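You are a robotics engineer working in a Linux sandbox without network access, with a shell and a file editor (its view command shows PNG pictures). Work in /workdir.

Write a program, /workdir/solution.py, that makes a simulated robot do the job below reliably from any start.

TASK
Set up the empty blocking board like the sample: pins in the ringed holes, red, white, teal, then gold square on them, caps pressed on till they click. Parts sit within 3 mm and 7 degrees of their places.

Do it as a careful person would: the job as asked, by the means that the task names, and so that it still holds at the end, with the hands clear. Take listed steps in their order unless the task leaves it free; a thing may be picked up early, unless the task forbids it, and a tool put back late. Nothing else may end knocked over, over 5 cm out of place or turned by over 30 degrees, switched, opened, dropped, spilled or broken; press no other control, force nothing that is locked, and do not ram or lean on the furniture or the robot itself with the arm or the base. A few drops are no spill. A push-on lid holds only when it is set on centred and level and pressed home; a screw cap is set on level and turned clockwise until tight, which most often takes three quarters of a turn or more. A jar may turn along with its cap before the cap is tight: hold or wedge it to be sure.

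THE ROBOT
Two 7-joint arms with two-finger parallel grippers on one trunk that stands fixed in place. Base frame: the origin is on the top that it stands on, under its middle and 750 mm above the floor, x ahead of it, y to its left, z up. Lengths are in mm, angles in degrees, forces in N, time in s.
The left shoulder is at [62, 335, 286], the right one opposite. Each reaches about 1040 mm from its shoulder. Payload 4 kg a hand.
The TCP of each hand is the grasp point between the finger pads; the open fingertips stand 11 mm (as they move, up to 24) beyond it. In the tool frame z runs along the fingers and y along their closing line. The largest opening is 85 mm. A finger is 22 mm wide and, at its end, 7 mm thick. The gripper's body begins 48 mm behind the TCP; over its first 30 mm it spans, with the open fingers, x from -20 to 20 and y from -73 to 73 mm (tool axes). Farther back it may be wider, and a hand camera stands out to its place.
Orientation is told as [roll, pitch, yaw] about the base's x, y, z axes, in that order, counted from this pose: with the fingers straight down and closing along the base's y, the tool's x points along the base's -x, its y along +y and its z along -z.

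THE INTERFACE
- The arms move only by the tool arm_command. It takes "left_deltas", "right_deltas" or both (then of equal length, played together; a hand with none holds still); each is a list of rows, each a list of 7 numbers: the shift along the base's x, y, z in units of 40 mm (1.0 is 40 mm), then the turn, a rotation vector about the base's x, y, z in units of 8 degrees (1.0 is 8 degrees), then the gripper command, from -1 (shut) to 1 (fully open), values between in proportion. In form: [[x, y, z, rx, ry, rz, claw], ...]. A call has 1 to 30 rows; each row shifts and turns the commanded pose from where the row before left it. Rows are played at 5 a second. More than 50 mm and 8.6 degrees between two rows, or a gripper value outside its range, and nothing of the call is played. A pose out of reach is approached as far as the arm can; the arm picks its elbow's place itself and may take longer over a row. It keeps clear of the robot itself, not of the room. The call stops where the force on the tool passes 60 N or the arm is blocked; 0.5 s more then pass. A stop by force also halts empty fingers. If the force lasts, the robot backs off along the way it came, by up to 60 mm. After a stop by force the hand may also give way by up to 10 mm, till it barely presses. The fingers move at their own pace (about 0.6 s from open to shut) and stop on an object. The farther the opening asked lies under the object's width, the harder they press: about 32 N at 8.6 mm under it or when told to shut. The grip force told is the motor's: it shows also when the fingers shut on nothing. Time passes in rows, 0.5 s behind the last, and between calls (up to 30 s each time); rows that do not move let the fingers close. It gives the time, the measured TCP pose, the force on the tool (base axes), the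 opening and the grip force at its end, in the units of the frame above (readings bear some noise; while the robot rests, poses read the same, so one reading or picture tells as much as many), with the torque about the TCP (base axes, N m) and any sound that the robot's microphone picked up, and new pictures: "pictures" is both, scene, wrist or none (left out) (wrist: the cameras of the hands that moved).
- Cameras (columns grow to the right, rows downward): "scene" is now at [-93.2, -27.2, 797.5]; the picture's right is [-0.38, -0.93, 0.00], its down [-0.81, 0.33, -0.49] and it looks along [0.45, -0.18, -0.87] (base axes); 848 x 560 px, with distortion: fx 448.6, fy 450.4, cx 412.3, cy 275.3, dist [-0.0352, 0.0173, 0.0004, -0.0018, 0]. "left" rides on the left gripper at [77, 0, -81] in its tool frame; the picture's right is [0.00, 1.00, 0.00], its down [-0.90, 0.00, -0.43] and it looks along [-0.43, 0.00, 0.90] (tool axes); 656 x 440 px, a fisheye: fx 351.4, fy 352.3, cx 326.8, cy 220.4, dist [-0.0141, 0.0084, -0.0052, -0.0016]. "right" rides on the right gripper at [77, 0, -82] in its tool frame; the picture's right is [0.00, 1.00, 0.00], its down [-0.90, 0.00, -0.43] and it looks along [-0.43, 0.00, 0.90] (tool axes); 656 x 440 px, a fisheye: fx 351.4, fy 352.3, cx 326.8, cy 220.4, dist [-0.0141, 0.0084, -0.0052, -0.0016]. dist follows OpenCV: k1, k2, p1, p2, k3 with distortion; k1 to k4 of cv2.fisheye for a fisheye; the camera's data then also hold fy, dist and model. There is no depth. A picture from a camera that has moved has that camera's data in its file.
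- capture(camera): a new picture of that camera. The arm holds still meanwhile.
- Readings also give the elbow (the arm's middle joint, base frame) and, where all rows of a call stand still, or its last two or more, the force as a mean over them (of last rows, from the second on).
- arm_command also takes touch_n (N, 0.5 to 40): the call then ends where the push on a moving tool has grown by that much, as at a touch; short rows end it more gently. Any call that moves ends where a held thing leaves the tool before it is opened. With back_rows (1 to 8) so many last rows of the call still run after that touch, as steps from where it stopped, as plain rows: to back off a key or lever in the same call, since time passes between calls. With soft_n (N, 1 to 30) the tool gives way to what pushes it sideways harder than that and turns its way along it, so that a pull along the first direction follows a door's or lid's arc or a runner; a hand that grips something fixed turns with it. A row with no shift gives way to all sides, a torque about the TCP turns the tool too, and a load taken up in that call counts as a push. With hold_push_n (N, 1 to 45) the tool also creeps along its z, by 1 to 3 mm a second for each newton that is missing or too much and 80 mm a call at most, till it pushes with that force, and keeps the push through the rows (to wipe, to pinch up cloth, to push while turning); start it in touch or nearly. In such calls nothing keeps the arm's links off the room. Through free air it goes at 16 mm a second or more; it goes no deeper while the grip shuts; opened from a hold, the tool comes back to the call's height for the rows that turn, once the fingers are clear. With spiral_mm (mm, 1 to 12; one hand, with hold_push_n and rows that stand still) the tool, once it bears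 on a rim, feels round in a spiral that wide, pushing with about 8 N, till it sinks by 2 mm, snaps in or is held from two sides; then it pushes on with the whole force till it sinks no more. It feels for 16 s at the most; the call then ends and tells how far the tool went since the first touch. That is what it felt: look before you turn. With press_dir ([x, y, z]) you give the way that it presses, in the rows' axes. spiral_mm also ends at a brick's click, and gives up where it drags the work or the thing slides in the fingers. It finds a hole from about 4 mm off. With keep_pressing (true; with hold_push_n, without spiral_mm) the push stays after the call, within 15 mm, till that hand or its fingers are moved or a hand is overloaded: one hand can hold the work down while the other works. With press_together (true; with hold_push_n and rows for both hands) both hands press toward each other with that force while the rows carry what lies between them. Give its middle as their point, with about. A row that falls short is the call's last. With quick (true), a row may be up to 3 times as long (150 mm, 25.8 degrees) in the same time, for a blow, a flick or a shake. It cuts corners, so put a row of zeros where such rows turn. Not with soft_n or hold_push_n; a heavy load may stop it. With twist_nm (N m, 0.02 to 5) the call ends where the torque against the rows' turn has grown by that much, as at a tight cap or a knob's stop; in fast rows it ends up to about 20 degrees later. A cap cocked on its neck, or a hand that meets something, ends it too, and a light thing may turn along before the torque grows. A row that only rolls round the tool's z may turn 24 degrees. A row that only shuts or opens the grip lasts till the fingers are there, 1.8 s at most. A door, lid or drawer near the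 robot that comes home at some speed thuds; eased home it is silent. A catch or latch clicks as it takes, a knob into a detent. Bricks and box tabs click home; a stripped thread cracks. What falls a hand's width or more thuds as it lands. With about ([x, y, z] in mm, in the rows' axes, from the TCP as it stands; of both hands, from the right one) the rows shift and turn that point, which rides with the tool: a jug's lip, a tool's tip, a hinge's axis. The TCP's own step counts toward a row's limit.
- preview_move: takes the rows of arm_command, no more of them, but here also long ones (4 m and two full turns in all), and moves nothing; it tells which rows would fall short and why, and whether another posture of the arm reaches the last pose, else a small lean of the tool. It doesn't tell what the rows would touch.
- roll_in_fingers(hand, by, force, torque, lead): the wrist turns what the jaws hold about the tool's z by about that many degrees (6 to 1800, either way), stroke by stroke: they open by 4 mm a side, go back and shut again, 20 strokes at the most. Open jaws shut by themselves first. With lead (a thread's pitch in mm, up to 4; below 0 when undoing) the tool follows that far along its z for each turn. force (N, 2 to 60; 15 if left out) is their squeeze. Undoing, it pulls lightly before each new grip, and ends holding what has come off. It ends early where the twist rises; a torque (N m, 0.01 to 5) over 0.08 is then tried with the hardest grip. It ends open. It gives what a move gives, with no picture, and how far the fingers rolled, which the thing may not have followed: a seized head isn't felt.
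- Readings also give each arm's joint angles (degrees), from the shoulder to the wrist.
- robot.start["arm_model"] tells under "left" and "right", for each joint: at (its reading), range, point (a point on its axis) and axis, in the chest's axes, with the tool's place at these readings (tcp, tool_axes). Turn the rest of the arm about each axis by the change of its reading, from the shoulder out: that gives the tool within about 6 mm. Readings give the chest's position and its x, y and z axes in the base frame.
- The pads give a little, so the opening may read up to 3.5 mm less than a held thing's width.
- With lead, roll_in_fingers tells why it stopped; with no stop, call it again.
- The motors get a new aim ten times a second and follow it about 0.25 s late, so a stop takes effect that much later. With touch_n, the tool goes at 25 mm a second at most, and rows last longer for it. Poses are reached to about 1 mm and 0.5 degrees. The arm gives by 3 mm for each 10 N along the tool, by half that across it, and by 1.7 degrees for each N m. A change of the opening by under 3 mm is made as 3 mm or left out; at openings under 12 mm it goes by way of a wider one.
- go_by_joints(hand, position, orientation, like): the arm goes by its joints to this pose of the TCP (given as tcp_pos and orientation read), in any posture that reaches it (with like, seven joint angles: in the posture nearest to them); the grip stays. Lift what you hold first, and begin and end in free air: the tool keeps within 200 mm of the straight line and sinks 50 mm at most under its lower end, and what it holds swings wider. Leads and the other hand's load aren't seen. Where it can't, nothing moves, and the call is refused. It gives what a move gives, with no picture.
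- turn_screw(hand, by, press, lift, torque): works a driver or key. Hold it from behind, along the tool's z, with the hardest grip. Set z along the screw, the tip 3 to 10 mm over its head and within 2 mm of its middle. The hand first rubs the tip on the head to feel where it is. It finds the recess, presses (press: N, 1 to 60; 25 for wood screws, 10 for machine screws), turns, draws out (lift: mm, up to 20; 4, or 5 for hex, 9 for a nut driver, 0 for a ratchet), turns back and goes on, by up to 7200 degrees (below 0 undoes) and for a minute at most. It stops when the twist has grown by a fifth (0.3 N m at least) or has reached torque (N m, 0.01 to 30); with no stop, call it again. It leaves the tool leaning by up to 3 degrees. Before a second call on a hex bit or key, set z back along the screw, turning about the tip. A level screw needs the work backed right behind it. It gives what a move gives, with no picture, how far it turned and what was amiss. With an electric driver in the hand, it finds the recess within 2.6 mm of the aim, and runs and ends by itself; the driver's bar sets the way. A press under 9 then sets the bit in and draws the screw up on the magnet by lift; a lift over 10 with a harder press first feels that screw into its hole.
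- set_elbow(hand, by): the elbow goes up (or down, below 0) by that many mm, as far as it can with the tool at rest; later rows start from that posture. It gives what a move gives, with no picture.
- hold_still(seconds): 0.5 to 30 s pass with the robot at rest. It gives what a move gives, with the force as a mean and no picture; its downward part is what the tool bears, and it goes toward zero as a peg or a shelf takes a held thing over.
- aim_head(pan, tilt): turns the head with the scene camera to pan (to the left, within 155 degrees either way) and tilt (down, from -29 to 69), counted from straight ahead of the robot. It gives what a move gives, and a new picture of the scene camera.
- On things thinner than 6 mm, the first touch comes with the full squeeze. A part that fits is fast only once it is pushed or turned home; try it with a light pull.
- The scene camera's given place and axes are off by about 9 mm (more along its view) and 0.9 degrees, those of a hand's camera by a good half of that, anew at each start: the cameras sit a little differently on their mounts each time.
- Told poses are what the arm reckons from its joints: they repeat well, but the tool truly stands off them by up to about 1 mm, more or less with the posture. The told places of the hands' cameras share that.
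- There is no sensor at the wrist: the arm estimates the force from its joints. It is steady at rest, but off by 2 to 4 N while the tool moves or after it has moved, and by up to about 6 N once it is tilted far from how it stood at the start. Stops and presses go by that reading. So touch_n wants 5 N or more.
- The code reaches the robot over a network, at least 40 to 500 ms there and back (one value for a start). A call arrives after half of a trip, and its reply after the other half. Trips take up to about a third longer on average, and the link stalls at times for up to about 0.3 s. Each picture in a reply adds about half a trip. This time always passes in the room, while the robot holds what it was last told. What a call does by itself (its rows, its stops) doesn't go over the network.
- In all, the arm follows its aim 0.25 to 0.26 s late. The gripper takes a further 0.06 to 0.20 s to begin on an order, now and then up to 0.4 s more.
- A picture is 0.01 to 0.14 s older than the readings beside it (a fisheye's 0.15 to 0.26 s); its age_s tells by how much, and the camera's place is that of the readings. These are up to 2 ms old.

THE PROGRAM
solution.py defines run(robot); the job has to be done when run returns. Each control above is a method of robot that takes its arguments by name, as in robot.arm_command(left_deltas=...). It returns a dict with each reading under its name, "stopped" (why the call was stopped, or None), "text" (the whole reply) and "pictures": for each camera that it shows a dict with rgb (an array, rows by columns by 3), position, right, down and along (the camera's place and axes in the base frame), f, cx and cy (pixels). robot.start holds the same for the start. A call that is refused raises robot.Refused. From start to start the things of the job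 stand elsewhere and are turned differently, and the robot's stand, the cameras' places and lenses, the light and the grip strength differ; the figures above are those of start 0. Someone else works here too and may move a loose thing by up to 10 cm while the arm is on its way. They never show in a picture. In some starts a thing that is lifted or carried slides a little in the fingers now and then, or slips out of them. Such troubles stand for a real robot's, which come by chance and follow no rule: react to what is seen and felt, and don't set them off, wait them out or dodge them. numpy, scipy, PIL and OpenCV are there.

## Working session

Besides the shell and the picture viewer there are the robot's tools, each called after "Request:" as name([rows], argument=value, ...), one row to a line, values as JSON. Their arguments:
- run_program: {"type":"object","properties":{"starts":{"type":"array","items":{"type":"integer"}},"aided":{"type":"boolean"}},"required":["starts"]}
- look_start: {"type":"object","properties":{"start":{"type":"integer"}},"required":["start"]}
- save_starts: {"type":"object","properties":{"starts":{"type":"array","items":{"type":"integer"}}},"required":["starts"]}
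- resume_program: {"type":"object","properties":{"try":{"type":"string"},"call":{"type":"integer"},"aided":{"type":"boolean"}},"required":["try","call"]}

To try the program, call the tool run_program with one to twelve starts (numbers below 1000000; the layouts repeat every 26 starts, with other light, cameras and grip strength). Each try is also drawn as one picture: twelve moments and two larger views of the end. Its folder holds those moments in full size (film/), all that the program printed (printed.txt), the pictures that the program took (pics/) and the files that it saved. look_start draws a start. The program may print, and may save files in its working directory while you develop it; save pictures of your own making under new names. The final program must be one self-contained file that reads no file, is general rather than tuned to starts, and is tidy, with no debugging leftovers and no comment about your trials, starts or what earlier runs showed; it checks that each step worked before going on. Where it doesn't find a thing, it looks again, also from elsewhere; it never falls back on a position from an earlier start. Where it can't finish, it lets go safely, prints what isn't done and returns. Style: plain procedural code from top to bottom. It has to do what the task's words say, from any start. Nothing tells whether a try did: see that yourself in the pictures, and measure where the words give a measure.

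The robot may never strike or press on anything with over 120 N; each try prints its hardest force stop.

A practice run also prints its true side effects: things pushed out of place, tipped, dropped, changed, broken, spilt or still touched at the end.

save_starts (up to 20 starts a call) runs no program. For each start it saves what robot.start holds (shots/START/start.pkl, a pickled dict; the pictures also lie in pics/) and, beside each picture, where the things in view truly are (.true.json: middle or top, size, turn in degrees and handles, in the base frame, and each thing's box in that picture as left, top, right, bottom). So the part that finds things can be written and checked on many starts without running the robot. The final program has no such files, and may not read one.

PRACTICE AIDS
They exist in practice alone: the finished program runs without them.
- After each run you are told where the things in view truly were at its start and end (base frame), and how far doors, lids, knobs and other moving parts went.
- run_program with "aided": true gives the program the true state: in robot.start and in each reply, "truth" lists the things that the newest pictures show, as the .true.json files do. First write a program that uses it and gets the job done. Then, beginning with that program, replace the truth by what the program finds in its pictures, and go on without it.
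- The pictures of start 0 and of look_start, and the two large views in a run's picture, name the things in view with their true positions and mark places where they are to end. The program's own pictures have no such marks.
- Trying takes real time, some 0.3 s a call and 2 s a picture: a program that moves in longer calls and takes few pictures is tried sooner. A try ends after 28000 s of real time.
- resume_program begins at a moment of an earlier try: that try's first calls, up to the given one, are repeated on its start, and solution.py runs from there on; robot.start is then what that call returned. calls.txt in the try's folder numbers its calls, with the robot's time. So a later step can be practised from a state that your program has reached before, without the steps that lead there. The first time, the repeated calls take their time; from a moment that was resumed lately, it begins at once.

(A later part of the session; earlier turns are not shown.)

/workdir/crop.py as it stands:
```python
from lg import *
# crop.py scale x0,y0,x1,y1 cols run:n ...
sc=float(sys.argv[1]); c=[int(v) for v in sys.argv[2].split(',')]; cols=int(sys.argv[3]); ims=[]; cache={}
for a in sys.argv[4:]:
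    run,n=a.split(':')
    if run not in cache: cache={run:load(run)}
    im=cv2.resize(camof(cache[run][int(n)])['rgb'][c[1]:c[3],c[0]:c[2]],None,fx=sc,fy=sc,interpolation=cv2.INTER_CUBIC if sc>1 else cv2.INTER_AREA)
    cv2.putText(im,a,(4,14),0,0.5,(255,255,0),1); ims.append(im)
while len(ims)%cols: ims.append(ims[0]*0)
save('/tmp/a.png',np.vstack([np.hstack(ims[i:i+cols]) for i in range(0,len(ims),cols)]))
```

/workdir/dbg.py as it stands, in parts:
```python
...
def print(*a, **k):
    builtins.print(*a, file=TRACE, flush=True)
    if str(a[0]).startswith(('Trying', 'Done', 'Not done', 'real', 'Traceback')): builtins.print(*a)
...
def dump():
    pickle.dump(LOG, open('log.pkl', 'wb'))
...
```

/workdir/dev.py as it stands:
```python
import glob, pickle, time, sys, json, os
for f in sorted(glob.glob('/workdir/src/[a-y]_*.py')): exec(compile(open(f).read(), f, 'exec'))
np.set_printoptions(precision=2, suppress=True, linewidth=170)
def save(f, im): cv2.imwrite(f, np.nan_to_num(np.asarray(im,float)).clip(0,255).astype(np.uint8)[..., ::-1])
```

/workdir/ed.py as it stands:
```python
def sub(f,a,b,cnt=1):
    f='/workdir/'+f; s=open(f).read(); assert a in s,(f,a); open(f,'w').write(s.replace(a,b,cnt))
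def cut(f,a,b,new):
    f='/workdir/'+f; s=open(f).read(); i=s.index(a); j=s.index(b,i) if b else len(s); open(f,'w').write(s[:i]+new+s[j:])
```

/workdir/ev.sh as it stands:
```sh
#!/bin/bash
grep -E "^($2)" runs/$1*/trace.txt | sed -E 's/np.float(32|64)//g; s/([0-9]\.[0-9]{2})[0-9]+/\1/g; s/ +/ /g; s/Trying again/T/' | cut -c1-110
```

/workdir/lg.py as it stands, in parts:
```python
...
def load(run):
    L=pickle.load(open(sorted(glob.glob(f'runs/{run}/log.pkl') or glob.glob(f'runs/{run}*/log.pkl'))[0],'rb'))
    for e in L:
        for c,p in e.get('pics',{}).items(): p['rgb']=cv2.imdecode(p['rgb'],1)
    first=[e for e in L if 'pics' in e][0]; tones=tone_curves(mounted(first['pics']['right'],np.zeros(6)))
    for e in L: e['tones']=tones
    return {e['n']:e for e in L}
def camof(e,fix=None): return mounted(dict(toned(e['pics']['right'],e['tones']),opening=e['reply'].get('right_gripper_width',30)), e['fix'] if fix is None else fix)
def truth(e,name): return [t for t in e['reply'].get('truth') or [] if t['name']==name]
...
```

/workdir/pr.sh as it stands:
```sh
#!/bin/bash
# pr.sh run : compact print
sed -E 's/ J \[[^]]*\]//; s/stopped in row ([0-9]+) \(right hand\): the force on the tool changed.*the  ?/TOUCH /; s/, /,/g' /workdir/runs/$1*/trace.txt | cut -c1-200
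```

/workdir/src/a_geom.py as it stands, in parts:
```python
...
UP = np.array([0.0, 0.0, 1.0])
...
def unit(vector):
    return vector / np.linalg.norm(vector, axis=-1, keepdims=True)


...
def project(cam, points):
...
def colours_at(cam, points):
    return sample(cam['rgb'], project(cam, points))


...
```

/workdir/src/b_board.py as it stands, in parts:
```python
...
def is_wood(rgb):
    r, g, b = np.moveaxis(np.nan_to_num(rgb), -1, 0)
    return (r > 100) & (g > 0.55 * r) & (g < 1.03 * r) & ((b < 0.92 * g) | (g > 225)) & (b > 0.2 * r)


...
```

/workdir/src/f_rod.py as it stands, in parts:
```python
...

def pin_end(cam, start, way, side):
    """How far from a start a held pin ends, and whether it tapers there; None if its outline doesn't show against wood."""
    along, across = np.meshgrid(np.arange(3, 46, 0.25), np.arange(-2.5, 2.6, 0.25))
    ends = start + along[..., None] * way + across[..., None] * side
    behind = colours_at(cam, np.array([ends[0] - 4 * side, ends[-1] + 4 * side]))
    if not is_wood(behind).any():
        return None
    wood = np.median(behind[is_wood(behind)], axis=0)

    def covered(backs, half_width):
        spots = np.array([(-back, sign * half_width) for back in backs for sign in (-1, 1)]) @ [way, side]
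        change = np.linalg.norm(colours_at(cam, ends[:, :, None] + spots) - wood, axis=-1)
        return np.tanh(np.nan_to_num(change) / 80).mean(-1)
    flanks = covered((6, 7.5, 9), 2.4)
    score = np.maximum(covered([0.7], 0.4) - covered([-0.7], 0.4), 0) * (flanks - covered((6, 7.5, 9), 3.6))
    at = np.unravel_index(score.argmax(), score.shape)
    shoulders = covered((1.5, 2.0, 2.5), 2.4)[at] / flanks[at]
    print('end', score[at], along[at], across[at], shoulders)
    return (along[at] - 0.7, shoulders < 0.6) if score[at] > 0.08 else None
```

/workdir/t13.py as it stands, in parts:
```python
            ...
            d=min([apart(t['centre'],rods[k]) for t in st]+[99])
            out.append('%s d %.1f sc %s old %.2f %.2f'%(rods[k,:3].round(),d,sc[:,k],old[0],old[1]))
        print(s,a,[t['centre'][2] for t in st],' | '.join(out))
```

```bash
cd /workdir && ./pr.sh 023_start505 | sed -n '176,235p' | cut -c1-170; cat > q1.py <<'E'
from lg import *
L=load('023_start505')
for n,e in L.items():
    if 'pics' in e and 80<n<260:
        print(n,e['who'],e['at'], [(np.round(t['centre'],1).tolist(),t.get('tilt')) for t in truth(e,'blocking pin')])
E
python q1.py; python crop.py 1 100,100,556,440 3 023_start505:93 023_start505:147 023_start505:$(./pr.sh 023_start505 | grep capture | awk '{print $1}' | tr -d '#' | awk '$1>147' | head -1)
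```

```text
depth -4.766211450000782
Trying again: the pin did not go to the bottom of its hole.
  #168 get_clear/rise t 245.6 [423.5,-260.1,158.9] [-0.1,0.1,139.9] F [-0.4,-0.2,0.4] w 5.9 41.2   
  #170 set_pin/view_board/travel t 247.3 [405.1,-216.0,163.2] [-0.1,0.1,139.9] F [-0.9,-1.2,0.6] w 5.9 41.6   
  #171 capture set_pin/view_board/look
  #172 set_pin/touch_board t 248.9 [410.9,-266.1,122.9] [-0.1,0.1,139.9] F [-1.6,0.3,1.4] w 5.9 40.9   
  #173 touch_board/feel/push t 251.9 [410.9,-265.6,77.3] [-0.1,0.1,139.9] F [-1.5,-0.5,0.1] w 5.9 41.9   
Trying again: the pin did not touch the board.
  #174 get_clear/rise t 253.5 [411.4,-265.0,159.5] [-0.1,0.1,140.0] F [-0.9,-0.6,-1.3] w 5.9 41.4   
  #176 put_back/travel t 256.6 [548.6,-38.6,96.0] [-0.1,0.1,139.9] F [-0.4,0.1,0.6] w 5.9 41.3   
  #177 put_back/feel/push t 258.9 [548.6,-39.2,70.5] [0.0,0.1,139.9] F [-0.5,1.4,1.2] w 5.9 41.2   
  #178 put_back/release/grip t 259.9 [548.6,-39.1,70.7] [-0.1,0.1,139.9] F [-0.2,1.3,1.3] w 17.9 0.1   
  #179 put_back/rise t 261.3 [548.8,-38.6,116.2] [-0.1,0.1,139.9] F [0.3,-0.6,0.6] w 17.9 0.0   
  #182 find_rack/look_at/travel t 263.4 [509.9,-35.9,115.2] [0.2,23.8,140.2] F [-0.3,-0.4,0.3] w 30.0 0.2   
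  #183 capture find_rack/look_at/look
rack 0.6682859063148499 [533.91 -56.3   20.    50.14] 0.9767441860465116
  #185 take_from_rack/take_standing_pin/travel t 266.3 [548.1,-39.2,98.9] [-0.2,0.1,140.2] F [0.3,0.5,0.7] w 30.0 0.1   
  #186 close_in/feel/push t 268.0 [548.4,-39.4,69.5] [-0.1,0.1,140.2] F [-0.1,0.0,1.9] w 30.0 0.1   
  #187 take_from_rack/take_standing_pin/grip t 269.2 [548.4,-39.4,69.7] [-0.1,0.1,140.2] F [-0.1,0.1,1.6] w 0.0 34.7   
  #188 take_from_rack/take_standing_pin/rise t 270.4 [548.2,-38.2,115.5] [-0.2,0.1,140.2] F [-0.7,-0.2,-1.2] w 0.0 34.1   
  #190 look_at/travel/rise t 271.8 [547.5,-38.9,170.5] [-0.1,0.1,140.2] F [-0.9,-0.3,1.3] w 0.0 34.1   
  #191 look_at/travel/swing t 275.9 [508.1,-63.3,280.1] [0.0,19.8,-148.8] F [-0.3,-0.2,2.1] w 0.0 35.0   
  #192 lookouts/look_at/travel t 277.3 [508.1,-63.3,279.8] [0.0,19.8,-148.8] F [-0.2,-0.2,2.1] w 0.0 34.6   
  #193 capture lookouts/look_at/look
  #196 slant_views/look_at/travel t 281.4 [521.3,-38.2,114.8] [-0.1,0.3,-130.0] F [-0.8,-0.1,1.3] w 0.0 34.5   
  #197 capture slant_views/look_at/look
  #199 look_at/travel/rise t 283.1 [521.8,-38.1,170.2] [-0.1,0.3,-130.0] F [-1.6,0.2,-0.3] w 0.0 34.4   
  #200 look_at/travel/swing t 291.8 [541.1,-13.9,169.7] [0.1,-0.2,50.2] F [-1.7,0.1,1.0] w 0.0 34.8   
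  #201 slant_views/look_at/travel t 293.4 [541.0,-14.0,115.9] [-0.1,0.2,49.7] F [-0.3,0.6,1.4] w 0.0 34.3   
  #202 capture slant_views/look_at/look
rod [531.1  -25.72  10.  ] [530.92 -26.2   24.    -0.76   0.65   0.  ] 0.8864259089815025 0.005435330731173357
  #204 take_lying_pin/travel/rise t 296.0 [540.9,-13.5,169.6] [-0.2,0.2,49.7] F [-0.7,-0.9,0.7] w 26.0 0.0   
  #205 take_lying_pin/travel/swing t 300.0 [521.2,-17.6,170.7] [0.2,4.8,139.6] F [-1.5,-0.4,0.3] w 26.0 0.1   
  #206 take_loose_pin/take_lying_pin/travel t 301.9 [521.3,-18.3,70.4] [-0.3,5.2,139.6] F [-1.2,0.7,0.7] w 26.0 0.0   
  #207 take_lying_pin/feel/push t 304.5 [521.3,-18.5,43.2] [-0.3,5.2,139.6] F [-1.7,0.0,4.6] w 26.0 1.3   
  #208 take_lying_pin/take/grip t 305.5 [522.1,-17.6,43.5] [-0.4,5.4,140.1] F [-2.0,-0.2,6.3] w 5.9 40.9   
  #209 set_pin/take_loose_pin/take_lying_pin t 306.7 [521.2,-18.3,60.6] [-0.3,5.2,140.1] F [-1.4,0.6,0.2] w 5.9 41.0   
  #212 find_rack/look_at/travel t 309.4 [510.8,-37.9,157.2] [0.2,24.1,140.5] F [-1.9,0.2,-0.7] w 5.9 41.9   
  #213 capture find_rack/look_at/look
rack 0.6342817544937134 [533.95 -56.14  20.    50.1 ] 0.953757225433526
  #215 measure_held_pin/travel/rise t 311.4 [510.5,-36.6,212.9] [0.2,24.1,140.4] F [0.0,-0.6,1.2] w 5.9 41.5   
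  #216 measure_held_pin/travel/swing t 318.8 [476.5,-102.5,213.3] [0.0,20.1,-130.2] F [0.7,0.8,2.3] w 5.9 40.7   
  #217 stand_pin_up/measure_held_pin/travel t 320.4 [477.1,-103.0,157.8] [0.0,20.1,-129.7] F [-1.0,0.8,0.9] w 5.9 41.8   
  #218 capture stand_pin_up/measure_held_pin/look
end 0.50044864 31.0 0.5 0.44046688
  #220 stand_pin_up/travel/rise t 321.8 [476.8,-103.1,212.9] [0.0,20.1,-129.7] F [0.0,1.4,1.1] w 5.9 41.5   
  #221 stand_pin_up/travel/swing t 326.3 [485.0,-114.2,213.2] [0.1,5.5,-40.0] F [-0.1,-0.2,-0.2] w 5.9 41.0   
  #222 set_pin/stand_pin_up/travel t 328.2 [486.1,-114.7,62.4] [-0.1,5.1,-39.6] F [-0.9,-0.3,1.0] w 5.9 41.5   
  #223 stand_pin_up/feel/push t 330.9 [486.1,-114.5,45.2] [-0.1,5.1,-39.6] F [-1.0,0.5,1.5] w 5.9 41.7 TOUCH 
  #224 stand_pin_up/feel/push t 332.1 [486.1,-114.7,45.2] [-0.1,5.1,-39.6] F [-0.7,0.1,1.9] w 5.9 40.9 TOUCH  
  #225 stand_pin_up/release/grip t 333.1 [486.1,-114.7,45.3] [-0.1,5.1,-39.6] F [-1.1,0.3,1.5] w 14.0 0.0   
  #226 set_pin/stand_pin_up t 334.3 [486.3,-115.0,70.7] [-0.1,5.1,-39.6] F [-1.5,-0.3,-0.4] w 14.0 0.1   
  #228 set_pin/stand_pin_up/travel t 337.8 [452.0,-86.7,62.3] [-0.1,-44.9,-39.7] F [-1.4,-0.8,-1.2] w 26.0 0.1   
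  #229 close_in/feel/push t 339.2 [451.8,-86.9,40.1] [-0.2,-44.9,-39.7] F [-1.9,-1.2,0.2] w 26.0 0.0   
  #230 stand_pin_up/take/grip t 340.4 [451.8,-86.9,40.2] [-0.2,-44.9,-39.7] F [-2.0,-1.0,0.0] w 5.9 41.6   
  #231 set_pin/stand_pin_up t 341.6 [451.9,-86.9,61.0] [-0.1,-44.8,-39.8] F [-1.8,0.6,0.7] w 5.9 41.2   
  #232 view_board/travel/rise t 343.8 [451.6,-87.0,214.0] [-0.1,-44.8,-39.8] F [0.0,0.0,-1.5] w 5.9 41.0   
  #233 view_board/travel/swing t 354.9 [422.2,-182.8,212.7] [0.0,44.8,112.0] F [-1.2,-0.6,-0.8] w 5.9 40.8   
  #234 set_pin/view_board/travel t 356.4 [421.7,-182.5,149.5] [0.0,45.3,112.0] F [-1.5,-1.5,0.0] w 5.9 41.5   
  #235 capture set_pin/view_board/look
84 ['find_rack', 'look_at', 'look'] [508.8 -35.6 114.5] [([458.0, -280.0, 38.0], 0), ([474.0, -245.0, 38.0], 0), ([548.0, -40.0, 36.0], 0), ([577.0, -5.0, 36.0], 0)]
93 ['set_pin', 'view_board', 'look'] [ 405.8 -216.5  151.8] [([458.0, -280.0, 38.0], 0), ([474.0, -245.0, 38.0], 0), ([405.0, -217.0, 103.0], 0), ([576.0, -5.0, 36.0], 0)]
147 ['set_pin', 'view_board', 'look'] [ 405.  -218.3  167.4] [([457.0, -278.0, 38.0], 2), ([474.0, -244.0, 38.0], 2), ([397.0, -215.0, 120.0], 18), ([576.0, -5.0, 36.0], 0)]
171 ['set_pin', 'view_board', 'look'] [ 405.1 -216.   163.2] [([458.0, -278.0, 38.0], 0), ([475.0, -244.0, 38.0], 0), ([389.0, -204.0, 124.0], 49), ([576.0, -5.0, 36.0], 0)]
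183 ['find_rack', 'look_at', 'look'] [509.9 -35.9 115.2] [([458.0, -278.0, 38.0], 0), ([475.0, -244.0, 38.0], 0), ([532.0, -26.0, 23.0], 90), ([576.0, -5.0, 36.0], 0)]
193 ['lookouts', 'look_at', 'look'] [508.1 -63.3 279.8] [([458.0, -278.0, 38.0], 0), ([475.0, -244.0, 38.0], 0), ([532.0, -26.0, 23.0], 90), ([576.0, -5.0, 36.0], 0)]
197 ['slant_views', 'look_at', 'look'] [521.3 -38.2 114.8] [([458.0, -278.0, 38.0], 0), ([475.0, -244.0, 38.0], 0), ([532.0, -26.0, 23.0], 90), ([576.0, -5.0, 36.0], 0)]
202 ['slant_views', 'look_at', 'look'] [541.  -14.  115.9] [([458.0, -278.0, 38.0], 0), ([475.0, -244.0, 38.0], 0), ([532.0, -26.0, 23.0], 90), ([576.0, -5.0, 36.0], 0)]
213 ['find_rack', 'look_at', 'look'] [510.8 -37.9 157.2] [([458.0, -278.0, 38.0], 0), ([475.0, -244.0, 38.0], 0), ([525.0, -50.0, 142.0], 71), ([577.0, -5.0, 36.0], 0)]
218 ['stand_pin_up', 'measure_held_pin', 'look'] [ 477.1 -103.   157.8] [([458.0, -278.0, 38.0], 0), ([475.0, -244.0, 38.0], 0), ([488.0, -89.0, 141.0], 75), ([577.0, -5.0, 36.0], 0)]
235 ['set_pin', 'view_board', 'look'] [ 421.7 -182.5  149.5] [([458.0, -278.0, 38.0], 0), ([475.0, -244.0, 38.0], 0), ([428.0, -198.0, 118.0], 0), ([577.0, -5.0, 36.0], 0)]
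```

View /tmp/a.png

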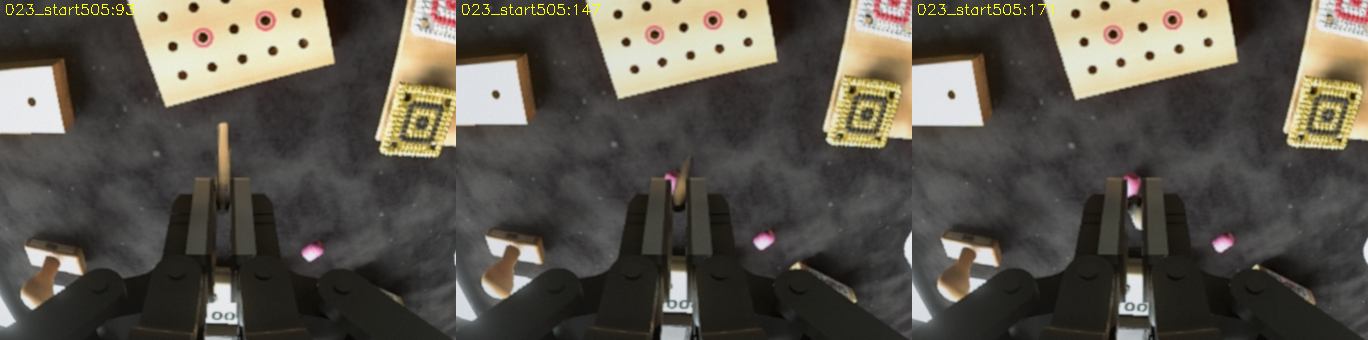

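```bash
cd /workdir && ./pr.sh 023_start510 | grep -B4 -A14 "Trying" | cut -c1-150; cat > q1.py <<'E'
from lg import *
import re
L=load('023_start510')
prev=None
for n,e in L.items():
    r=e['reply']
    if r.get('stopped') and 'left' in r['stopped']: print(n, r['stopped'], r.get('heard'), r['text'][:300])
E
python q1.py
```

```text
  #110 take_from_rack/take_standing_pin/grip t 169.9 [579.2,30.8,69.8] [0.0,0.3,135.2] F [-0.3,1.0,-0.3] w 6.0 21.5   
  #111 take_standing_pin/take/grip t 170.8 [579.2,30.8,69.8] [0.0,0.3,135.2] F [-0.5,0.9,-0.3] w 6.0 20.8   
  #112 set_pin/take_from_rack/take_standing_pin t 172.2 [578.9,31.2,94.5] [-0.1,0.3,135.2] F [-0.8,1.4,-1.2] w 3.2 1.7   
  #114 set_pin/view_board/travel t 173.6 [579.2,31.3,118.4] [0.0,0.3,135.2] F [-1.8,1.4,-0.8] w 0.0 18.5 stopped in row 1 (right hand): the held thing
Trying again: the pin is not in the hand.
  #117 find_rack/look_at/travel t 176.5 [509.4,4.8,115.5] [-0.2,23.7,135.5] F [0.3,1.1,-0.8] w 30.0 0.1   
  #118 capture find_rack/look_at/look
rack 0.994838297367096 [532.24 -17.2   20.    45.35] 0.9069767441860465
  #120 take_from_rack/take_standing_pin/travel t 180.0 [579.5,30.4,97.8] [-0.1,0.3,135.4] F [0.2,1.0,-0.4] w 30.0 0.2   
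  #121 close_in/feel/push t 181.8 [579.5,30.7,69.7] [-0.1,0.3,135.4] F [-0.3,-0.3,-0.6] w 30.0 0.0   
  #122 take_from_rack/take_standing_pin/grip t 183.2 [579.5,30.7,69.9] [-0.1,0.3,135.4] F [-0.1,-0.2,-0.1] w 6.0 21.2   
  #123 take_standing_pin/take/grip t 184.2 [579.5,30.7,69.9] [-0.1,0.3,135.4] F [0.1,-0.3,-0.3] w 6.0 21.3   
  #124 set_pin/take_from_rack/take_standing_pin t 185.6 [579.7,31.0,94.7] [-0.2,0.3,135.4] F [-0.4,0.9,-0.9] w 6.0 21.3   
  #126 set_pin/view_board/travel t 189.0 [463.4,-171.7,151.8] [0.1,0.0,135.4] F [0.0,0.4,-1.5] w 6.0 20.8   
  #127 capture set_pin/view_board/look
  #128 set_pin/touch_board t 190.8 [467.0,-199.0,112.0] [0.1,0.0,135.4] F [-0.4,0.5,-2.0] w 6.0 21.0   
  #129 touch_board/feel/push t 193.2 [467.6,-198.4,87.8] [0.1,0.0,135.4] F [0.2,0.1,0.4] w 6.0 21.5 TOUCH  
  #130 touch_board/feel/push t 194.4 [468.0,-198.2,87.5] [0.1,0.0,135.4] F [-0.1,1.6,-0.9] w 6.0 21.3 TOUCH  
  #131 set_pin/touch_board t 195.5 [466.8,-198.3,100.7] [0.1,0.0,135.4] F [-1.2,0.9,-1.6] w 6.0 21.1   
--
  #315 grasp_cap/take/grip t 526.3 [617.6,-157.7,24.9] [0.2,0.1,91.9] F [-0.6,0.8,-0.7] w 13.2 7.0   
  #316 take_cap/take_lying/grasp_cap t 527.6 [617.4,-157.7,41.8] [0.1,0.1,91.9] F [-0.3,1.9,-0.8] w 13.2 6.5   
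  #317 put_on_rack/travel/rise t 529.8 [617.8,-157.6,173.0] [0.1,0.0,91.9] F [-1.2,0.5,-0.9] w 13.2 7.1   
  #318 put_on_rack/travel/swing t 533.4 [601.2,-123.2,172.1] [0.2,0.0,132.4] F [-0.2,0.9,-0.3] w 9.6 0.1 stopped (right hand): the held thing left the
Trying again: the cap is not in the hand.
  #321 find_cap/look_at/travel t 536.2 [701.2,-27.8,114.5] [0.1,28.1,132.7] F [-1.1,1.8,-0.4] w 22.8 0.0   
  #322 capture find_cap/look_at/look
  #325 find_cap/look_at/travel t 539.3 [716.7,-45.9,114.9] [-0.1,15.3,132.7] F [0.1,1.3,-1.1] w 22.8 0.1   
  #326 capture find_cap/look_at/look
cap [726.14 -56.56   7.  ] [725.64 -56.81   7.  ] 170.0 0.0 0.8415422
  #329 take_lying/grasp_cap/travel t 544.3 [724.5,-57.5,47.7] [0.0,10.0,170.0] F [0.6,1.7,-1.0] w 22.8 0.0   
  #330 capture take_lying/grasp_cap/look
  #331 close_in/feel/push t 546.2 [725.6,-56.9,27.1] [0.0,10.0,170.0] F [-0.3,1.1,-0.5] w 22.8 0.1   
  #332 grasp_cap/take/grip t 547.5 [725.4,-57.1,28.0] [0.0,10.0,170.0] F [-1.0,0.7,-0.7] w 12.8 7.1   
  #333 take_cap/take_lying/grasp_cap t 548.7 [725.3,-56.6,43.7] [0.0,10.0,170.0] F [0.1,1.4,-0.5] w 13.2 0.1   
  #334 put_on_rack/travel/rise t 550.9 [724.9,-56.2,172.3] [0.0,10.0,170.0] F [-0.7,0.9,-0.9] w 12.8 7.1   
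  #335 put_on_rack/travel/swing t 556.9 [531.8,-17.4,173.0] [-0.1,10.2,-91.1] F [0.1,1.3,-1.3] w 12.8 7.1   
  #336 take_cap/put_on_rack/travel t 558.6 [532.5,-17.7,118.2] [-0.1,9.8,-90.7] F [-0.1,1.1,-0.3] w 12.8 7.2   
  #337 capture take_cap/put_on_rack/look
114 stopped in row 1 (right hand): the held thing left the tool; the commanded pose is now the measured one None time_s: 173.6
left_tcp_pos: [419.1, 334.8, 339.8]
left_orientation: [-0.2, 0.0, 28.2]
left_force: [1.3, 0.0, 0.8]
left_wrist_torque: [-0.18, 0.06, 0.07]
left_gripper_width: 85.2
left_grasp_force: 0.0
left_joint angles: [-16.1, 7.4, -17.3, 92.8, 2.0, 79.9, 150.4]
left_elbow: [108.9, 350.1, 703.0]
rig
318 stopped (right hand): the held thing left the tool; the commanded pose is now the measured one thud time_s: 533.4
left_tcp_pos: [419.1, 334.8, 339.8]
left_orientation: [-0.2, 0.0, 28.2]
left_force: [1.6, 0.3, 0.8]
left_wrist_torque: [-0.21, 0.06, 0.1]
left_gripper_width: 85.2
left_grasp_force: 0.0
left_joint angles: [-16.1, 7.4, -17.2, 92.8, 2.0, 79.9, 150.4]
left_elbow: [108.9, 350.1, 703.0]
righ
```

```bash
cd /workdir && grep -l "is not in the hand" runs/0{1[0-9],23}_*/trace.txt | while read f; do echo $f; grep -B2 "is not in the hand" $f | sed -E 's/ J \[[^]]*\]//' | cut -c1-230; done; echo; grep -h "^in hand" runs/0{16,18,19,23}_*/trace.txt | grep -E "^in hand \[ *-?[0-9.]+ +-?[0-9.]+ +[6-9][0-9]\.[0-9]* *\]" | awk '{gsub(/[\[\]]/," "); print int($5)}' | sort -n | uniq -c | tr '\n' ';'
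```

```text
runs/019_start230/trace.txt
  #240 view_board/travel/rise t 424.5 [545.0, -25.9, 172.9] [-0.2, -44.9, -42.0] F [-1.3, -0.5, -0.9] w 12.8 7.8   
  #241 view_board/travel/swing t 431.5 [417.5, -104.9, 171.6] [-0.1, 18.6, 178.2] F [0.1, -0.3, 0.6] w 9.6 0.1 stopped (right hand): the held thing left the tool; the commanded pose is now the measured thud 
Trying again: the cap is not in the hand.
--
  #274 mount_cap/take_cap/grasp_cap t 484.6 [553.2, -42.6, 62.2] [-0.2, -45.0, 101.9] F [2.4, 0.3, -0.4] w 12.8 7.6   
  #275 view_board/travel/rise t 485.9 [554.1, -42.3, 121.4] [-0.4, -44.8, 101.8] F [0.1, 0.5, -0.1] w 10.0 0.2 stopped in row 4 (right hand): the held thing left the tool; the commanded pose is now the  
Trying again: the cap is not in the hand.
runs/019_start305/trace.txt
  #381 view_board/travel/rise t 596.1 [547.6, -62.7, 173.3] [0.0, -44.7, 99.8] F [-1.0, -0.8, -0.3] w 12.8 7.7   
  #382 view_board/travel/swing t 600.7 [412.0, -58.4, 132.1] [0.2, 15.2, 128.3] F [0.0, -0.3, 0.3] w 9.2 0.1 stopped (right hand): the held thing left the tool; the commanded pose is now the measured  
Trying again: the cap is not in the hand.
runs/023_start510/trace.txt
  #112 set_pin/take_from_rack/take_standing_pin t 172.2 [578.9, 31.2, 94.5] [-0.1, 0.3, 135.2] F [-0.8, 1.4, -1.2] w 3.2 1.7   
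  #114 set_pin/view_board/travel t 173.6 [579.2, 31.3, 118.4] [0.0, 0.3, 135.2] F [-1.8, 1.4, -0.8] w 0.0 18.5 stopped in row 1 (right hand): the held thing left the tool; the commanded pose is now the  
Trying again: the pin is not in the hand.
--
  #317 put_on_rack/travel/rise t 529.8 [617.8, -157.6, 173.0] [0.1, 0.0, 91.9] F [-1.2, 0.5, -0.9] w 13.2 7.1   
  #318 put_on_rack/travel/swing t 533.4 [601.2, -123.2, 172.1] [0.2, 0.0, 132.4] F [-0.2, 0.9, -0.3] w 9.6 0.1 stopped (right hand): the held thing left the tool; the commanded pose is now the measured thud 
Trying again: the cap is not in the hand.

     20 65;     26 66;      1 67;      1 76;      1 81;
```

```bash
cd /workdir && cat dev.py | head -30; for s in 411 415 412; do echo == $s; ./ev.sh 022_start$s 'rod|standing|end|Trying|depth' | head -24; done; cat > q1.py <<'E'
from lg import *
for run in ('022_start411','022_start415'):
    L=load(run); last=None; c=0
    for n,e in L.items():
        if 'pics' in e and ('lookouts' in e['who'] or 'slant_views' in e['who']) and n>40:
            p=[(np.round(t['centre']).astype(int).tolist(),t.get('tilt')) for t in truth(e,'blocking pin') if not (abs(t['centre'][2]-36)<1 and t['tilt']<2)]
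            print(run,n,e['who'][-3],np.round(e['at']),p); c+=1
            if c>13: break
E
python q1.py
```

```text
import glob, pickle, time, sys, json, os
for f in sorted(glob.glob('/workdir/src/[a-y]_*.py')): exec(compile(open(f).read(), f, 'exec'))
np.set_printoptions(precision=2, suppress=True, linewidth=170)
def save(f, im): cv2.imwrite(f, np.nan_to_num(np.asarray(im,float)).clip(0,255).astype(np.uint8)[..., ::-1])
== 411
T: the pin is not in the hand.
rod [219.03 -84.14 10. ] [223.66 -88.78 24. -0.62 0.78 0. ] 0.55 0.35
rod [ 362.98 -192.61 10. ] [ 359.68 -182.22 36.17 -0.14 0.4 -0.91] 0.54 0.25
rod [ 401.49 -184.08 10. ] [ 395.11 -171.19 35.87 -0.1 0.47 -0.88] 0.51 0.42
rod [222.81 -53.23 10. ] [221.63 -62.43 24.25 0.4 0.7 -0.59] 0.66 0.03
T: the fingers did not get round the pin.
rod [218.47 -84.77 10. ] [ 232.71 -100.43 22.71 -0.21 0.42 0.88] 0.62 0.25
standing [ 330.7 -158.45 54. -0.09 0.02 1. ] 0.63 0.02
depth -0.30
T: the pin is not in the hand.
rod [215.84 -74.19 10. ] [224.78 -54.91 15.79 -0.24 0.55 -0.8 ] 0.46 0.16
rod [384.41 22.99 10. ] [390.31 20.49 28. 0.4 0.07 0.91] 0.45 0.18
rod [ 363.58 -196.96 10. ] [ 359.9 -182.81 36.3 -0.15 0.45 -0.88] 0.53 0.32
rod [357.83 19.27 10. ] [372.53 22.33 17.25 0.16 0.18 -0.97] 0.46 0.03
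rod [618.8 -23.56 10. ] [612.21 -28.05 24. 0.5 0.86 0. ] 0.22 0.01
rod [604. 6. 10.] [601.13 -2.18 24. 0.01 1. 0. ] 0.49 0.04
end 0.00 36.0 -2.5 1.00
end 0.00 4.25 -1.5 0.22
end 0.00 5.25 1.5 0.23
end 0.12 29.5 -1.5 1.12
T: the pin did not get down to the rack.
end 0.00 7.75 -2.25 0.83
end 0.01 5.0 -1.75 0.26
end 0.00 6.0 1.25 0.33
== 415
T: the pin is not in the hand.
rod [ 262.63 -100.57 10. ] [ 256.58 -103.81 7.54 0.69 0.73 -0.01] 0.62 0.54
rod [ 339.03 -245.9 10. ] [ 338.46 -251.5 3. -0.4 0.92 0. ] 0.99 0.05
end 0.05 27.25 2.5 0.86
end 0.48 29.0 0.75 0.92
T: the arm fell short.
rod [ 471.88 -109.72 10. ] [ 473.4 -114.32 24. -0.5 0.87 0. ] 0.94 0.04
end 0.10 17.5 1.75 0.56
T: the fingers did not get round the pin.
rod [ 470.89 -104.78 10. ] [ 473.48 -112.92 24. -0.51 0.86 0. ] 0.94 0.03
end 0.10 27.75 2.5 0.79
depth 0.32
T: the pin is not in the hand.
rod [396.6 28.43 10. ] [387.65 11.21 26.84 0.48 0.41 0.77] 0.47 0.54
rod [220.47 20.86 10. ] [214.32 11.3 13.91 0.74 0.67 0.04] 0.63 0.50
rod [ 341.76 -299.24 10. ] [ 331.08 -298.67 24. -0.24 0.97 0. ] 0.63 0.44
rod [ 733.57 -333.57 10. ] [ 742.17 -315.77 24. 0.78 0.63 0. ] 0.20 0.00
rod [ 761.58 -304.86 10. ] [ 759.5 -298.24 24. 0.63 0.78 0. ] 0.20 0.0
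rod [562.4 -66.44 10. ] [565.13 -73.2 40.92 -0.01 0.09 1. ] 0.62 0.78
rod [604.54 -54.72 10. ] [604.25 -43.25 15.08 -0.04 0.94 -0.34] 0.57 0.35
rod [ 523.58 -332.23 10. ] [ 522.74 -329.08 24. 0.68 0.74 0. ] 0.26 0.13
T: the pin was not found.
rod [392.01 21.88 10. ] [386.07 8.07 30.09 0.5 0.37 0.78] 0.53 0.46
rod [220.47 20.86 10. ] [220.29 17.3 13.08 0.71 0.7 0.06] 0.67 0.26
== 412
T: the pin is not in the hand.
rod [ 325.42 -226.91 10. ] [ 322.84 -227.62 3. 0.7 0.71 0. ] 0.69 0.00
T: the fingers did not get round the pin.
rod [ 325.42 -226.91 10. ] [ 323.01 -227.34 3. 0.71 0.71 0. ] 0.66 0.00
T: the fingers did not get round the pin.
rod [ 331.78 -210.65 10. ] [ 318.02 -222.67 3. 0.78 0.63 0. ] 0.84 0.09
T: the fingers did not get round the pin.
rod [ 324.71 -226.21 10. ] [ 323.08 -227.55 3. 0.71 0.71 0. ] 0.70 0.00
T: the fingers did not get round the pin.
rod [ 325.42 -226.91 10. ] [ 323.51 -227.93 6.63 0.72 0.69 0.11] 0.70 0.0
T: the fingers did not get round the pin.
rod [ 324.71 -226.21 10. ] [ 324.63 -225.79 3. 0.7 0.71 0. ] 0.67 0.01
022_start411 58 lookouts [ 292. -184.  280.] [([331, -158, 54], 0)]
022_start411 62 slant_views [207. -94. 115.] [([331, -158, 54], 0)]
022_start411 67 slant_views [231. -74. 115.] [([331, -158, 54], 0)]
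022_start411 72 slant_views [ 348. -198.  116.] [([331, -158, 54], 0)]
022_start411 77 slant_views [ 377. -186.  115.] [([331, -158, 54], 0)]
022_start411 82 slant_views [ 386. -188.  115.] [([331, -158, 54], 0)]
022_start411 87 slant_views [ 417. -180.  115.] [([331, -158, 54], 0)]
022_start411 92 slant_views [212. -42. 115.] [([331, -158, 54], 0)]
022_start411 97 slant_views [234. -65. 116.] [([331, -158, 54], 0)]
022_start411 118 lookouts [ 291. -184.  280.] [([331, -158, 54], 0)]
022_start411 122 slant_views [205. -94. 114.] [([331, -158, 54], 0)]
022_start411 127 slant_views [231. -76. 115.] [([331, -158, 54], 0)]
022_start411 132 slant_views [ 316. -134.  115.] [([331, -158, 54], 0)]
022_start411 137 slant_views [ 306. -176.  116.] [([331, -158, 54], 0)]
022_start415 62 lookouts [ 337. -222.  280.] [([339, -249, 3], 90)]
022_start415 66 slant_views [252. -89. 115.] [([339, -249, 3], 90)]
022_start415 71 slant_views [ 274. -113.  115.] [([339, -249, 3], 90)]
022_start415 76 slant_views [ 368. -176.  115.] [([339, -249, 3], 90)]
022_start415 81 slant_views [ 352. -216.  115.] [([339, -249, 3], 90)]
022_start415 86 slant_views [ 392. -231.  115.] [([339, -249, 3], 90)]
022_start415 91 lookouts [ 417. -149.  280.] [([339, -249, 3], 90)]
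022_start415 95 slant_views [ 324. -251.  115.] [([339, -249, 3], 90)]
022_start415 100 slant_views [ 354. -241.  115.] [([339, -249, 3], 90)]
022_start415 149 lookouts [ 434. -133.  279.] [([474, -111, 23], 90)]
022_start415 153 slant_views [ 458. -118.  114.] [([474, -111, 23], 90)]
022_start415 158 slant_views [ 488. -106.  115.] [([474, -111, 23], 90)]
022_start415 201 lookouts [ 433. -132.  280.] [([474, -110, 23], 90)]
022_start415 205 slant_views [ 457. -111.  115.] [([474, -110, 23], 90)]
```

```bash
cd /workdir && for r in 023_start505 023_start510; do ./pr.sh $r | grep -E "capture lookouts" | head -5; done; python crop.py 1 0,0,656,440 2 023_start505:$(./pr.sh 023_start505 | grep -E "capture lookouts" | awk '{print $1}' | tr -d '#' | head -1) 023_start505:193 022_start411:58 022_start415:62
```

```text
  #6 capture lookouts/look_at/look
  #193 capture lookouts/look_at/look
  #384 capture lookouts/look_at/look
  #535 capture lookouts/look_at/look
  #539 capture lookouts/look_at/look
  #6 capture lookouts/look_at/look
  #235 capture lookouts/look_at/look
  #372 capture lookouts/look_at/look
  #419 capture lookouts/look_at/look
  #423 capture lookouts/look_at/look
```

View /tmp/a.png

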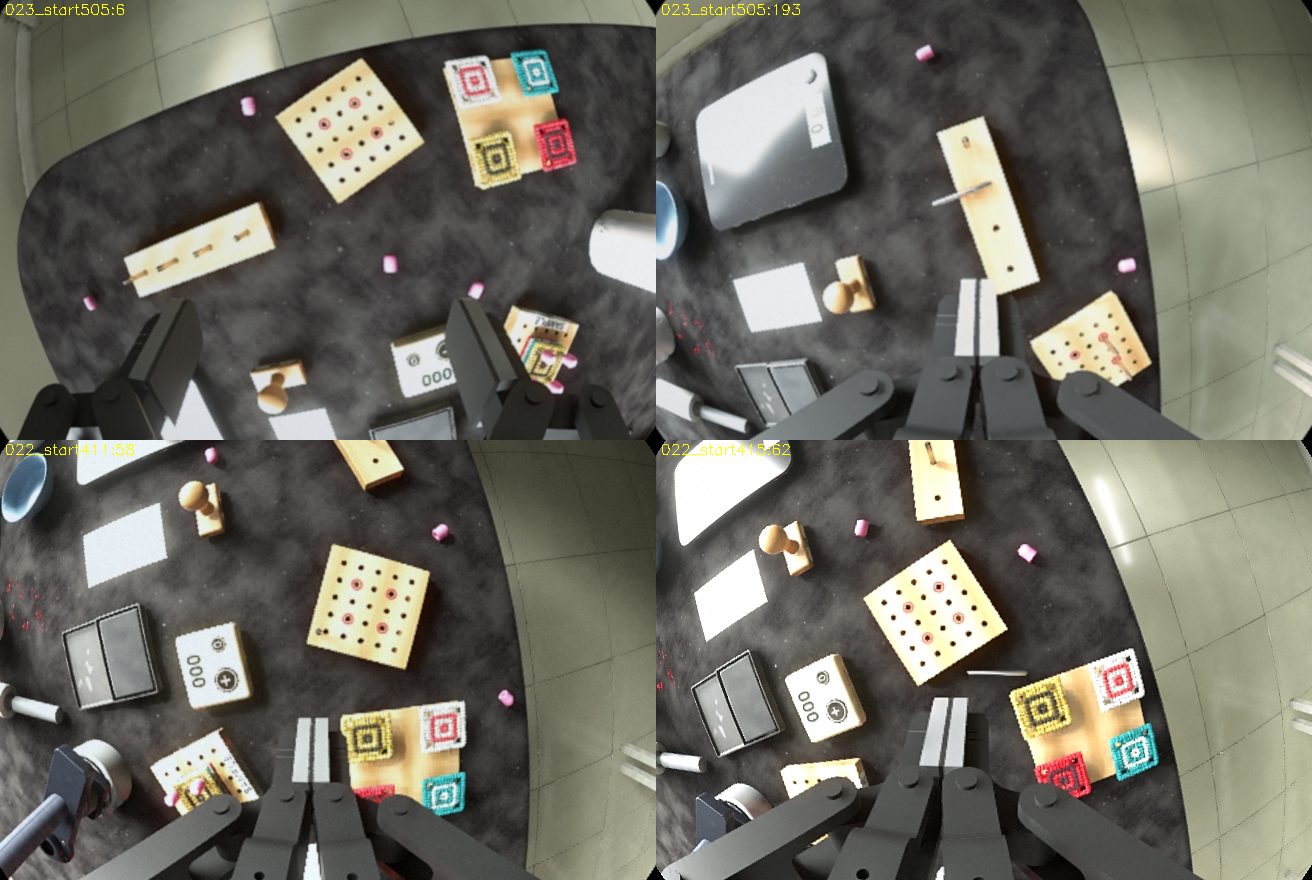

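```bash
cd /workdir && cat > q1.py <<'E'
from lg import *
import re
ims=[]
for d in sorted(glob.glob('runs/02[23]_start*')):
    run=d.split('/')[1]
    tr=open(d+'/trace.txt').read()
    ms=re.findall(r'#(\d+) capture stand_pin_up/measure_held_pin/look\nend (\S+) (\S+) (\S+) (\S+)',tr)
    if not ms: continue
    L=load(run); c=0
    for n,sc,al,ac,sh in ms:
        e=L[int(n)]; p=[t for t in truth(e,'blocking pin') if t['centre'][2]>90]
        if not p or float(sc)<0.05: continue
        c+=1
        if c>5: break
        cam=camof(e); px=project(cam,e['at']+e['axes']@(e['state']['point']+[33,0,0])).astype(int)
        im=cv2.resize(cam['rgb'][px[1]-45:px[1]+65,px[0]-35:px[0]+35],None,fx=2.2,fy=2.2,interpolation=cv2.INTER_CUBIC)
        for k,s in enumerate([run[-3:]+':'+n, 'tilt %d'%p[0]['tilt'], '%.2f %.2f'%(float(sc),float(sh))]): cv2.putText(im,s,(2,12+14*k),0,0.45,(255,0,255),1)
        ims.append(im)
while len(ims)%8: ims.append(ims[0]*0)
save('/tmp/a.png',np.vstack([np.hstack(ims[i:i+8]) for i in range(0,len(ims),8)]))
E
python q1.py
```

```text
(no output)
```

View /tmp/a.png

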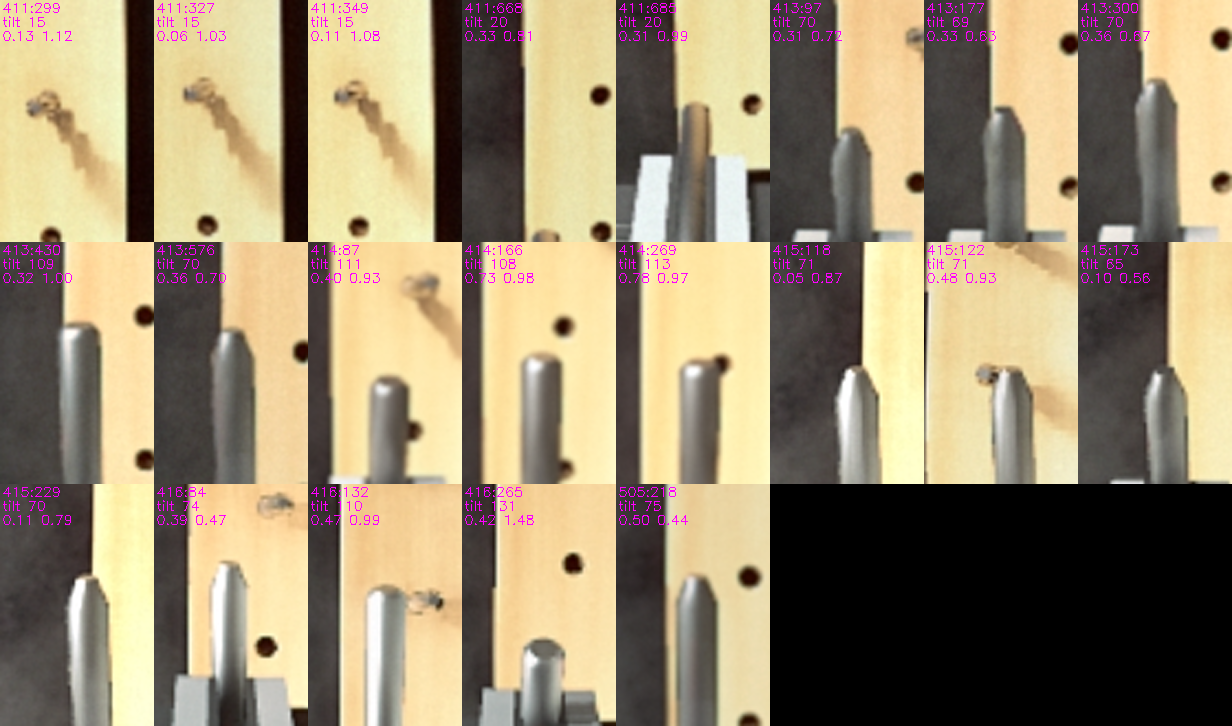

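```bash
cd /workdir && cat t12.py | head -30; cat > q1.py <<'E'
from lg import *
import re
out=[]
for d in sorted(glob.glob('runs/02[123]_start*')):
    run=d.split('/')[1]
    tr=open(d+'/trace.txt').read()
    ms=re.findall(r'#(\d+) capture stand_pin_up/measure_held_pin/look\nend (\S+) (\S+) (\S+) (\S+)',tr)
    if not ms: continue
    L=load(run); c=0
    for n,sc,al,ac,sh in ms:
        e=L[int(n)]; p=[t for t in truth(e,'blocking pin') if t['centre'][2]>90]
        if not p or not 50<p[0]['tilt']<135: continue
        c+=1
        if c>6: break
        cam=camof(e); cam.pop('told')
        # axis from truth tilt
        t=np.radians(90-p[0]['tilt']); tip=t>0; t=abs(t)
        w=e['axes'][:,0]*[1,1,0]; w=unit(w)*np.cos(t)+np.sin(t)*UP
        way=w@e['axes']; point=e['state']['point']
        start=point+way*(13-point[0])/way[0]
        out.append((run+':'+n,tip,cam,e['at']+e['axes']@start,w,e['axes'][:,1]))
pickle.dump(out,open('ends2.pkl','wb')); print(len(out))
E
python q1.py
```

```text
from lg import *
for s,n,*a in pickle.load(open('ends.pkl','rb')):
    print(s,n,end=' '); pin_end(*a)
17
```

```bash
cd /workdir && cat > p1.py <<'E'
from ed import *
cut('src/f_rod.py','def pin_end',None,'''def pin_end(cam, start, way, side):
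    """How far from a start a held pin ends, and whether it tapers there; None unless that is plain to see against wood."""
    along, across = np.meshgrid(np.arange(3, 46, 0.25), np.arange(-2.5, 2.6, 0.25))
    ends = start + along[..., None] * way + across[..., None] * side
    behind = colours_at(cam, np.array([ends[0] - 4 * side, ends[-1] + 4 * side]))
    if not is_wood(behind).any():
        return None
    wood = np.median(behind[is_wood(behind)], axis=0)

    def covered(backs, half_width):
        spots = np.array([[(-back, sign * half_width) for back in backs] for sign in (-1, 1)]) @ [way, side]
        change = np.linalg.norm(colours_at(cam, ends[:, :, None, None] + spots) - wood, axis=-1)
        return np.tanh(np.nan_to_num(change) / 80).mean(-1)
    flanks = covered((6, 7.5, 9), 2.4)
    outline = np.maximum(flanks - covered((6, 7.5, 9), 3.6), 0).prod(-1) ** 0.5
    score = np.maximum(covered([0.7], 0.4) - covered([-0.7], 0.4), 0).mean(-1) * outline
    at = np.unravel_index(score.argmax(), score.shape)
    shoulders = covered((1.5, 2.0, 2.5), 2.4)[at] / (flanks[at] + 1e-6)
    print('end', score[at], along[at], across[at], shoulders)
    if score[at] < 0.25 or 0.6 < shoulders.min() < 0.8:
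        return None
    return along[at] - 0.7, shoulders.min() < 0.7
''')
E
python p1.py; cat > t12.py <<'E'
from lg import *
for s,n,*a in pickle.load(open('ends.pkl','rb'))+pickle.load(open('ends2.pkl','rb')):
    print(s,n,end=' '); pin_end(*a)
E
python t12.py | sed -E 's/([0-9]\.[0-9]{2})[0-9]+/\1/g'
```

```text
411 575 end 0.54 26.5 -0.25 [0.93 1.02]
411 673 end 0.36 24.5 -1.0 [0.79 0.86]
411 790 end 0.04 9.25 -1.5 [0.2 0.8]
412 216 end 0.02 28.5 0.25 [1.36 1.23]
412 256 end 0.24 20.75 -0.25 [0.99 1.18]
412 335 end 0.02 9.5 0.25 [0.94 0.57]
413 87 end 0.67 16.25 -1.0 [1.1  1.01]
413 201 end 0.79 13.0 -0.75 [0.96 0.95]
414 109 end 0.02 15.25 -1.0 [1.04 1.1 ]
414 204 end 0.65 16.25 -0.25 [1.03 0.97]
414 299 end 0.52 10.75 0.0 [0.89 0.72]
415 112 end 0.17 3.0 -0.5 [0.15 0.17]
415 208 end 0.73 16.5 0.75 [0.32 0.38]
415 309 end 0.23 17.75 1.25 [1.   0.56]
415 406 end 0.32 19.25 -0.5 [1.   1.08]
415 506 end 0.33 20.75 0.0 [0.69 1.11]
415 601 end 0.10 24.25 1.0 [0.99 0.8 ]
415 726 end 0.58 18.75 0.75 [1.   1.03]
415 826 end 0.76 16.25 0.5 [0.65 0.25]
415 925 end 0.50 20.25 0.5 [0.67 0.25]
415 1024 end 0.39 20.5 0.0 [1.   1.06]
415 1122 end 0.47 23.75 0.5 [0.98 1.1 ]
415 1197 end 0.75 19.0 1.0 [1.   0.84]
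415 1299 end 0.41 20.0 1.25 [1.   0.91]
415 1536 end 0.04 12.25 0.5 [1.   0.95]
415 1637 end 0.44 24.5 0.75 [0.33 0.29]
415 1735 end 0.50 20.0 0.25 [0.52 0.12]
022_start413:97 True end 0.03 15.75 1.0 [0.86 0.21]
022_start413:177 True end 0.01 19.5 1.25 [0.67 0.22]
022_start413:300 True end 0.00 22.5 2.5 [0.99 0.37]
022_start413:430 False end 0.04 28.75 1.5 [0.79 0.81]
022_start413:576 True end 0.01 32.5 1.25 [0.67 2.5 ]
022_start413:711 False end 0.01 23.0 1.25 [0.74 1.37]
022_start414:87 False end 0.38 15.25 0.5 [0.82 0.92]
022_start414:166 False end 0.71 24.0 0.25 [0.95 0.99]
022_start414:269 False end 0.77 30.25 0.5 [0.91 1.  ]
022_start415:118 True end 0.05 27.0 2.5 [0.76 1.51]
022_start415:122 True end 0.50 28.75 0.75 [1.3  0.69]
022_start415:173 True end 0.03 17.5 2.0 [0.81 0.14]
022_start415:229 True end 0.08 27.75 2.5 [0.67 1.82]
022_start416:84 True end 0.35 18.0 -0.5 [0.4  0.52]
022_start416:132 False end 0.47 30.75 0.25 [0.85 1.18]
022_start416:265 False end 0.40 17.0 -0.25 [1.18 1.49]
023_start505:218 True end 0.48 31.0 0.5 [0.8  0.14]
```

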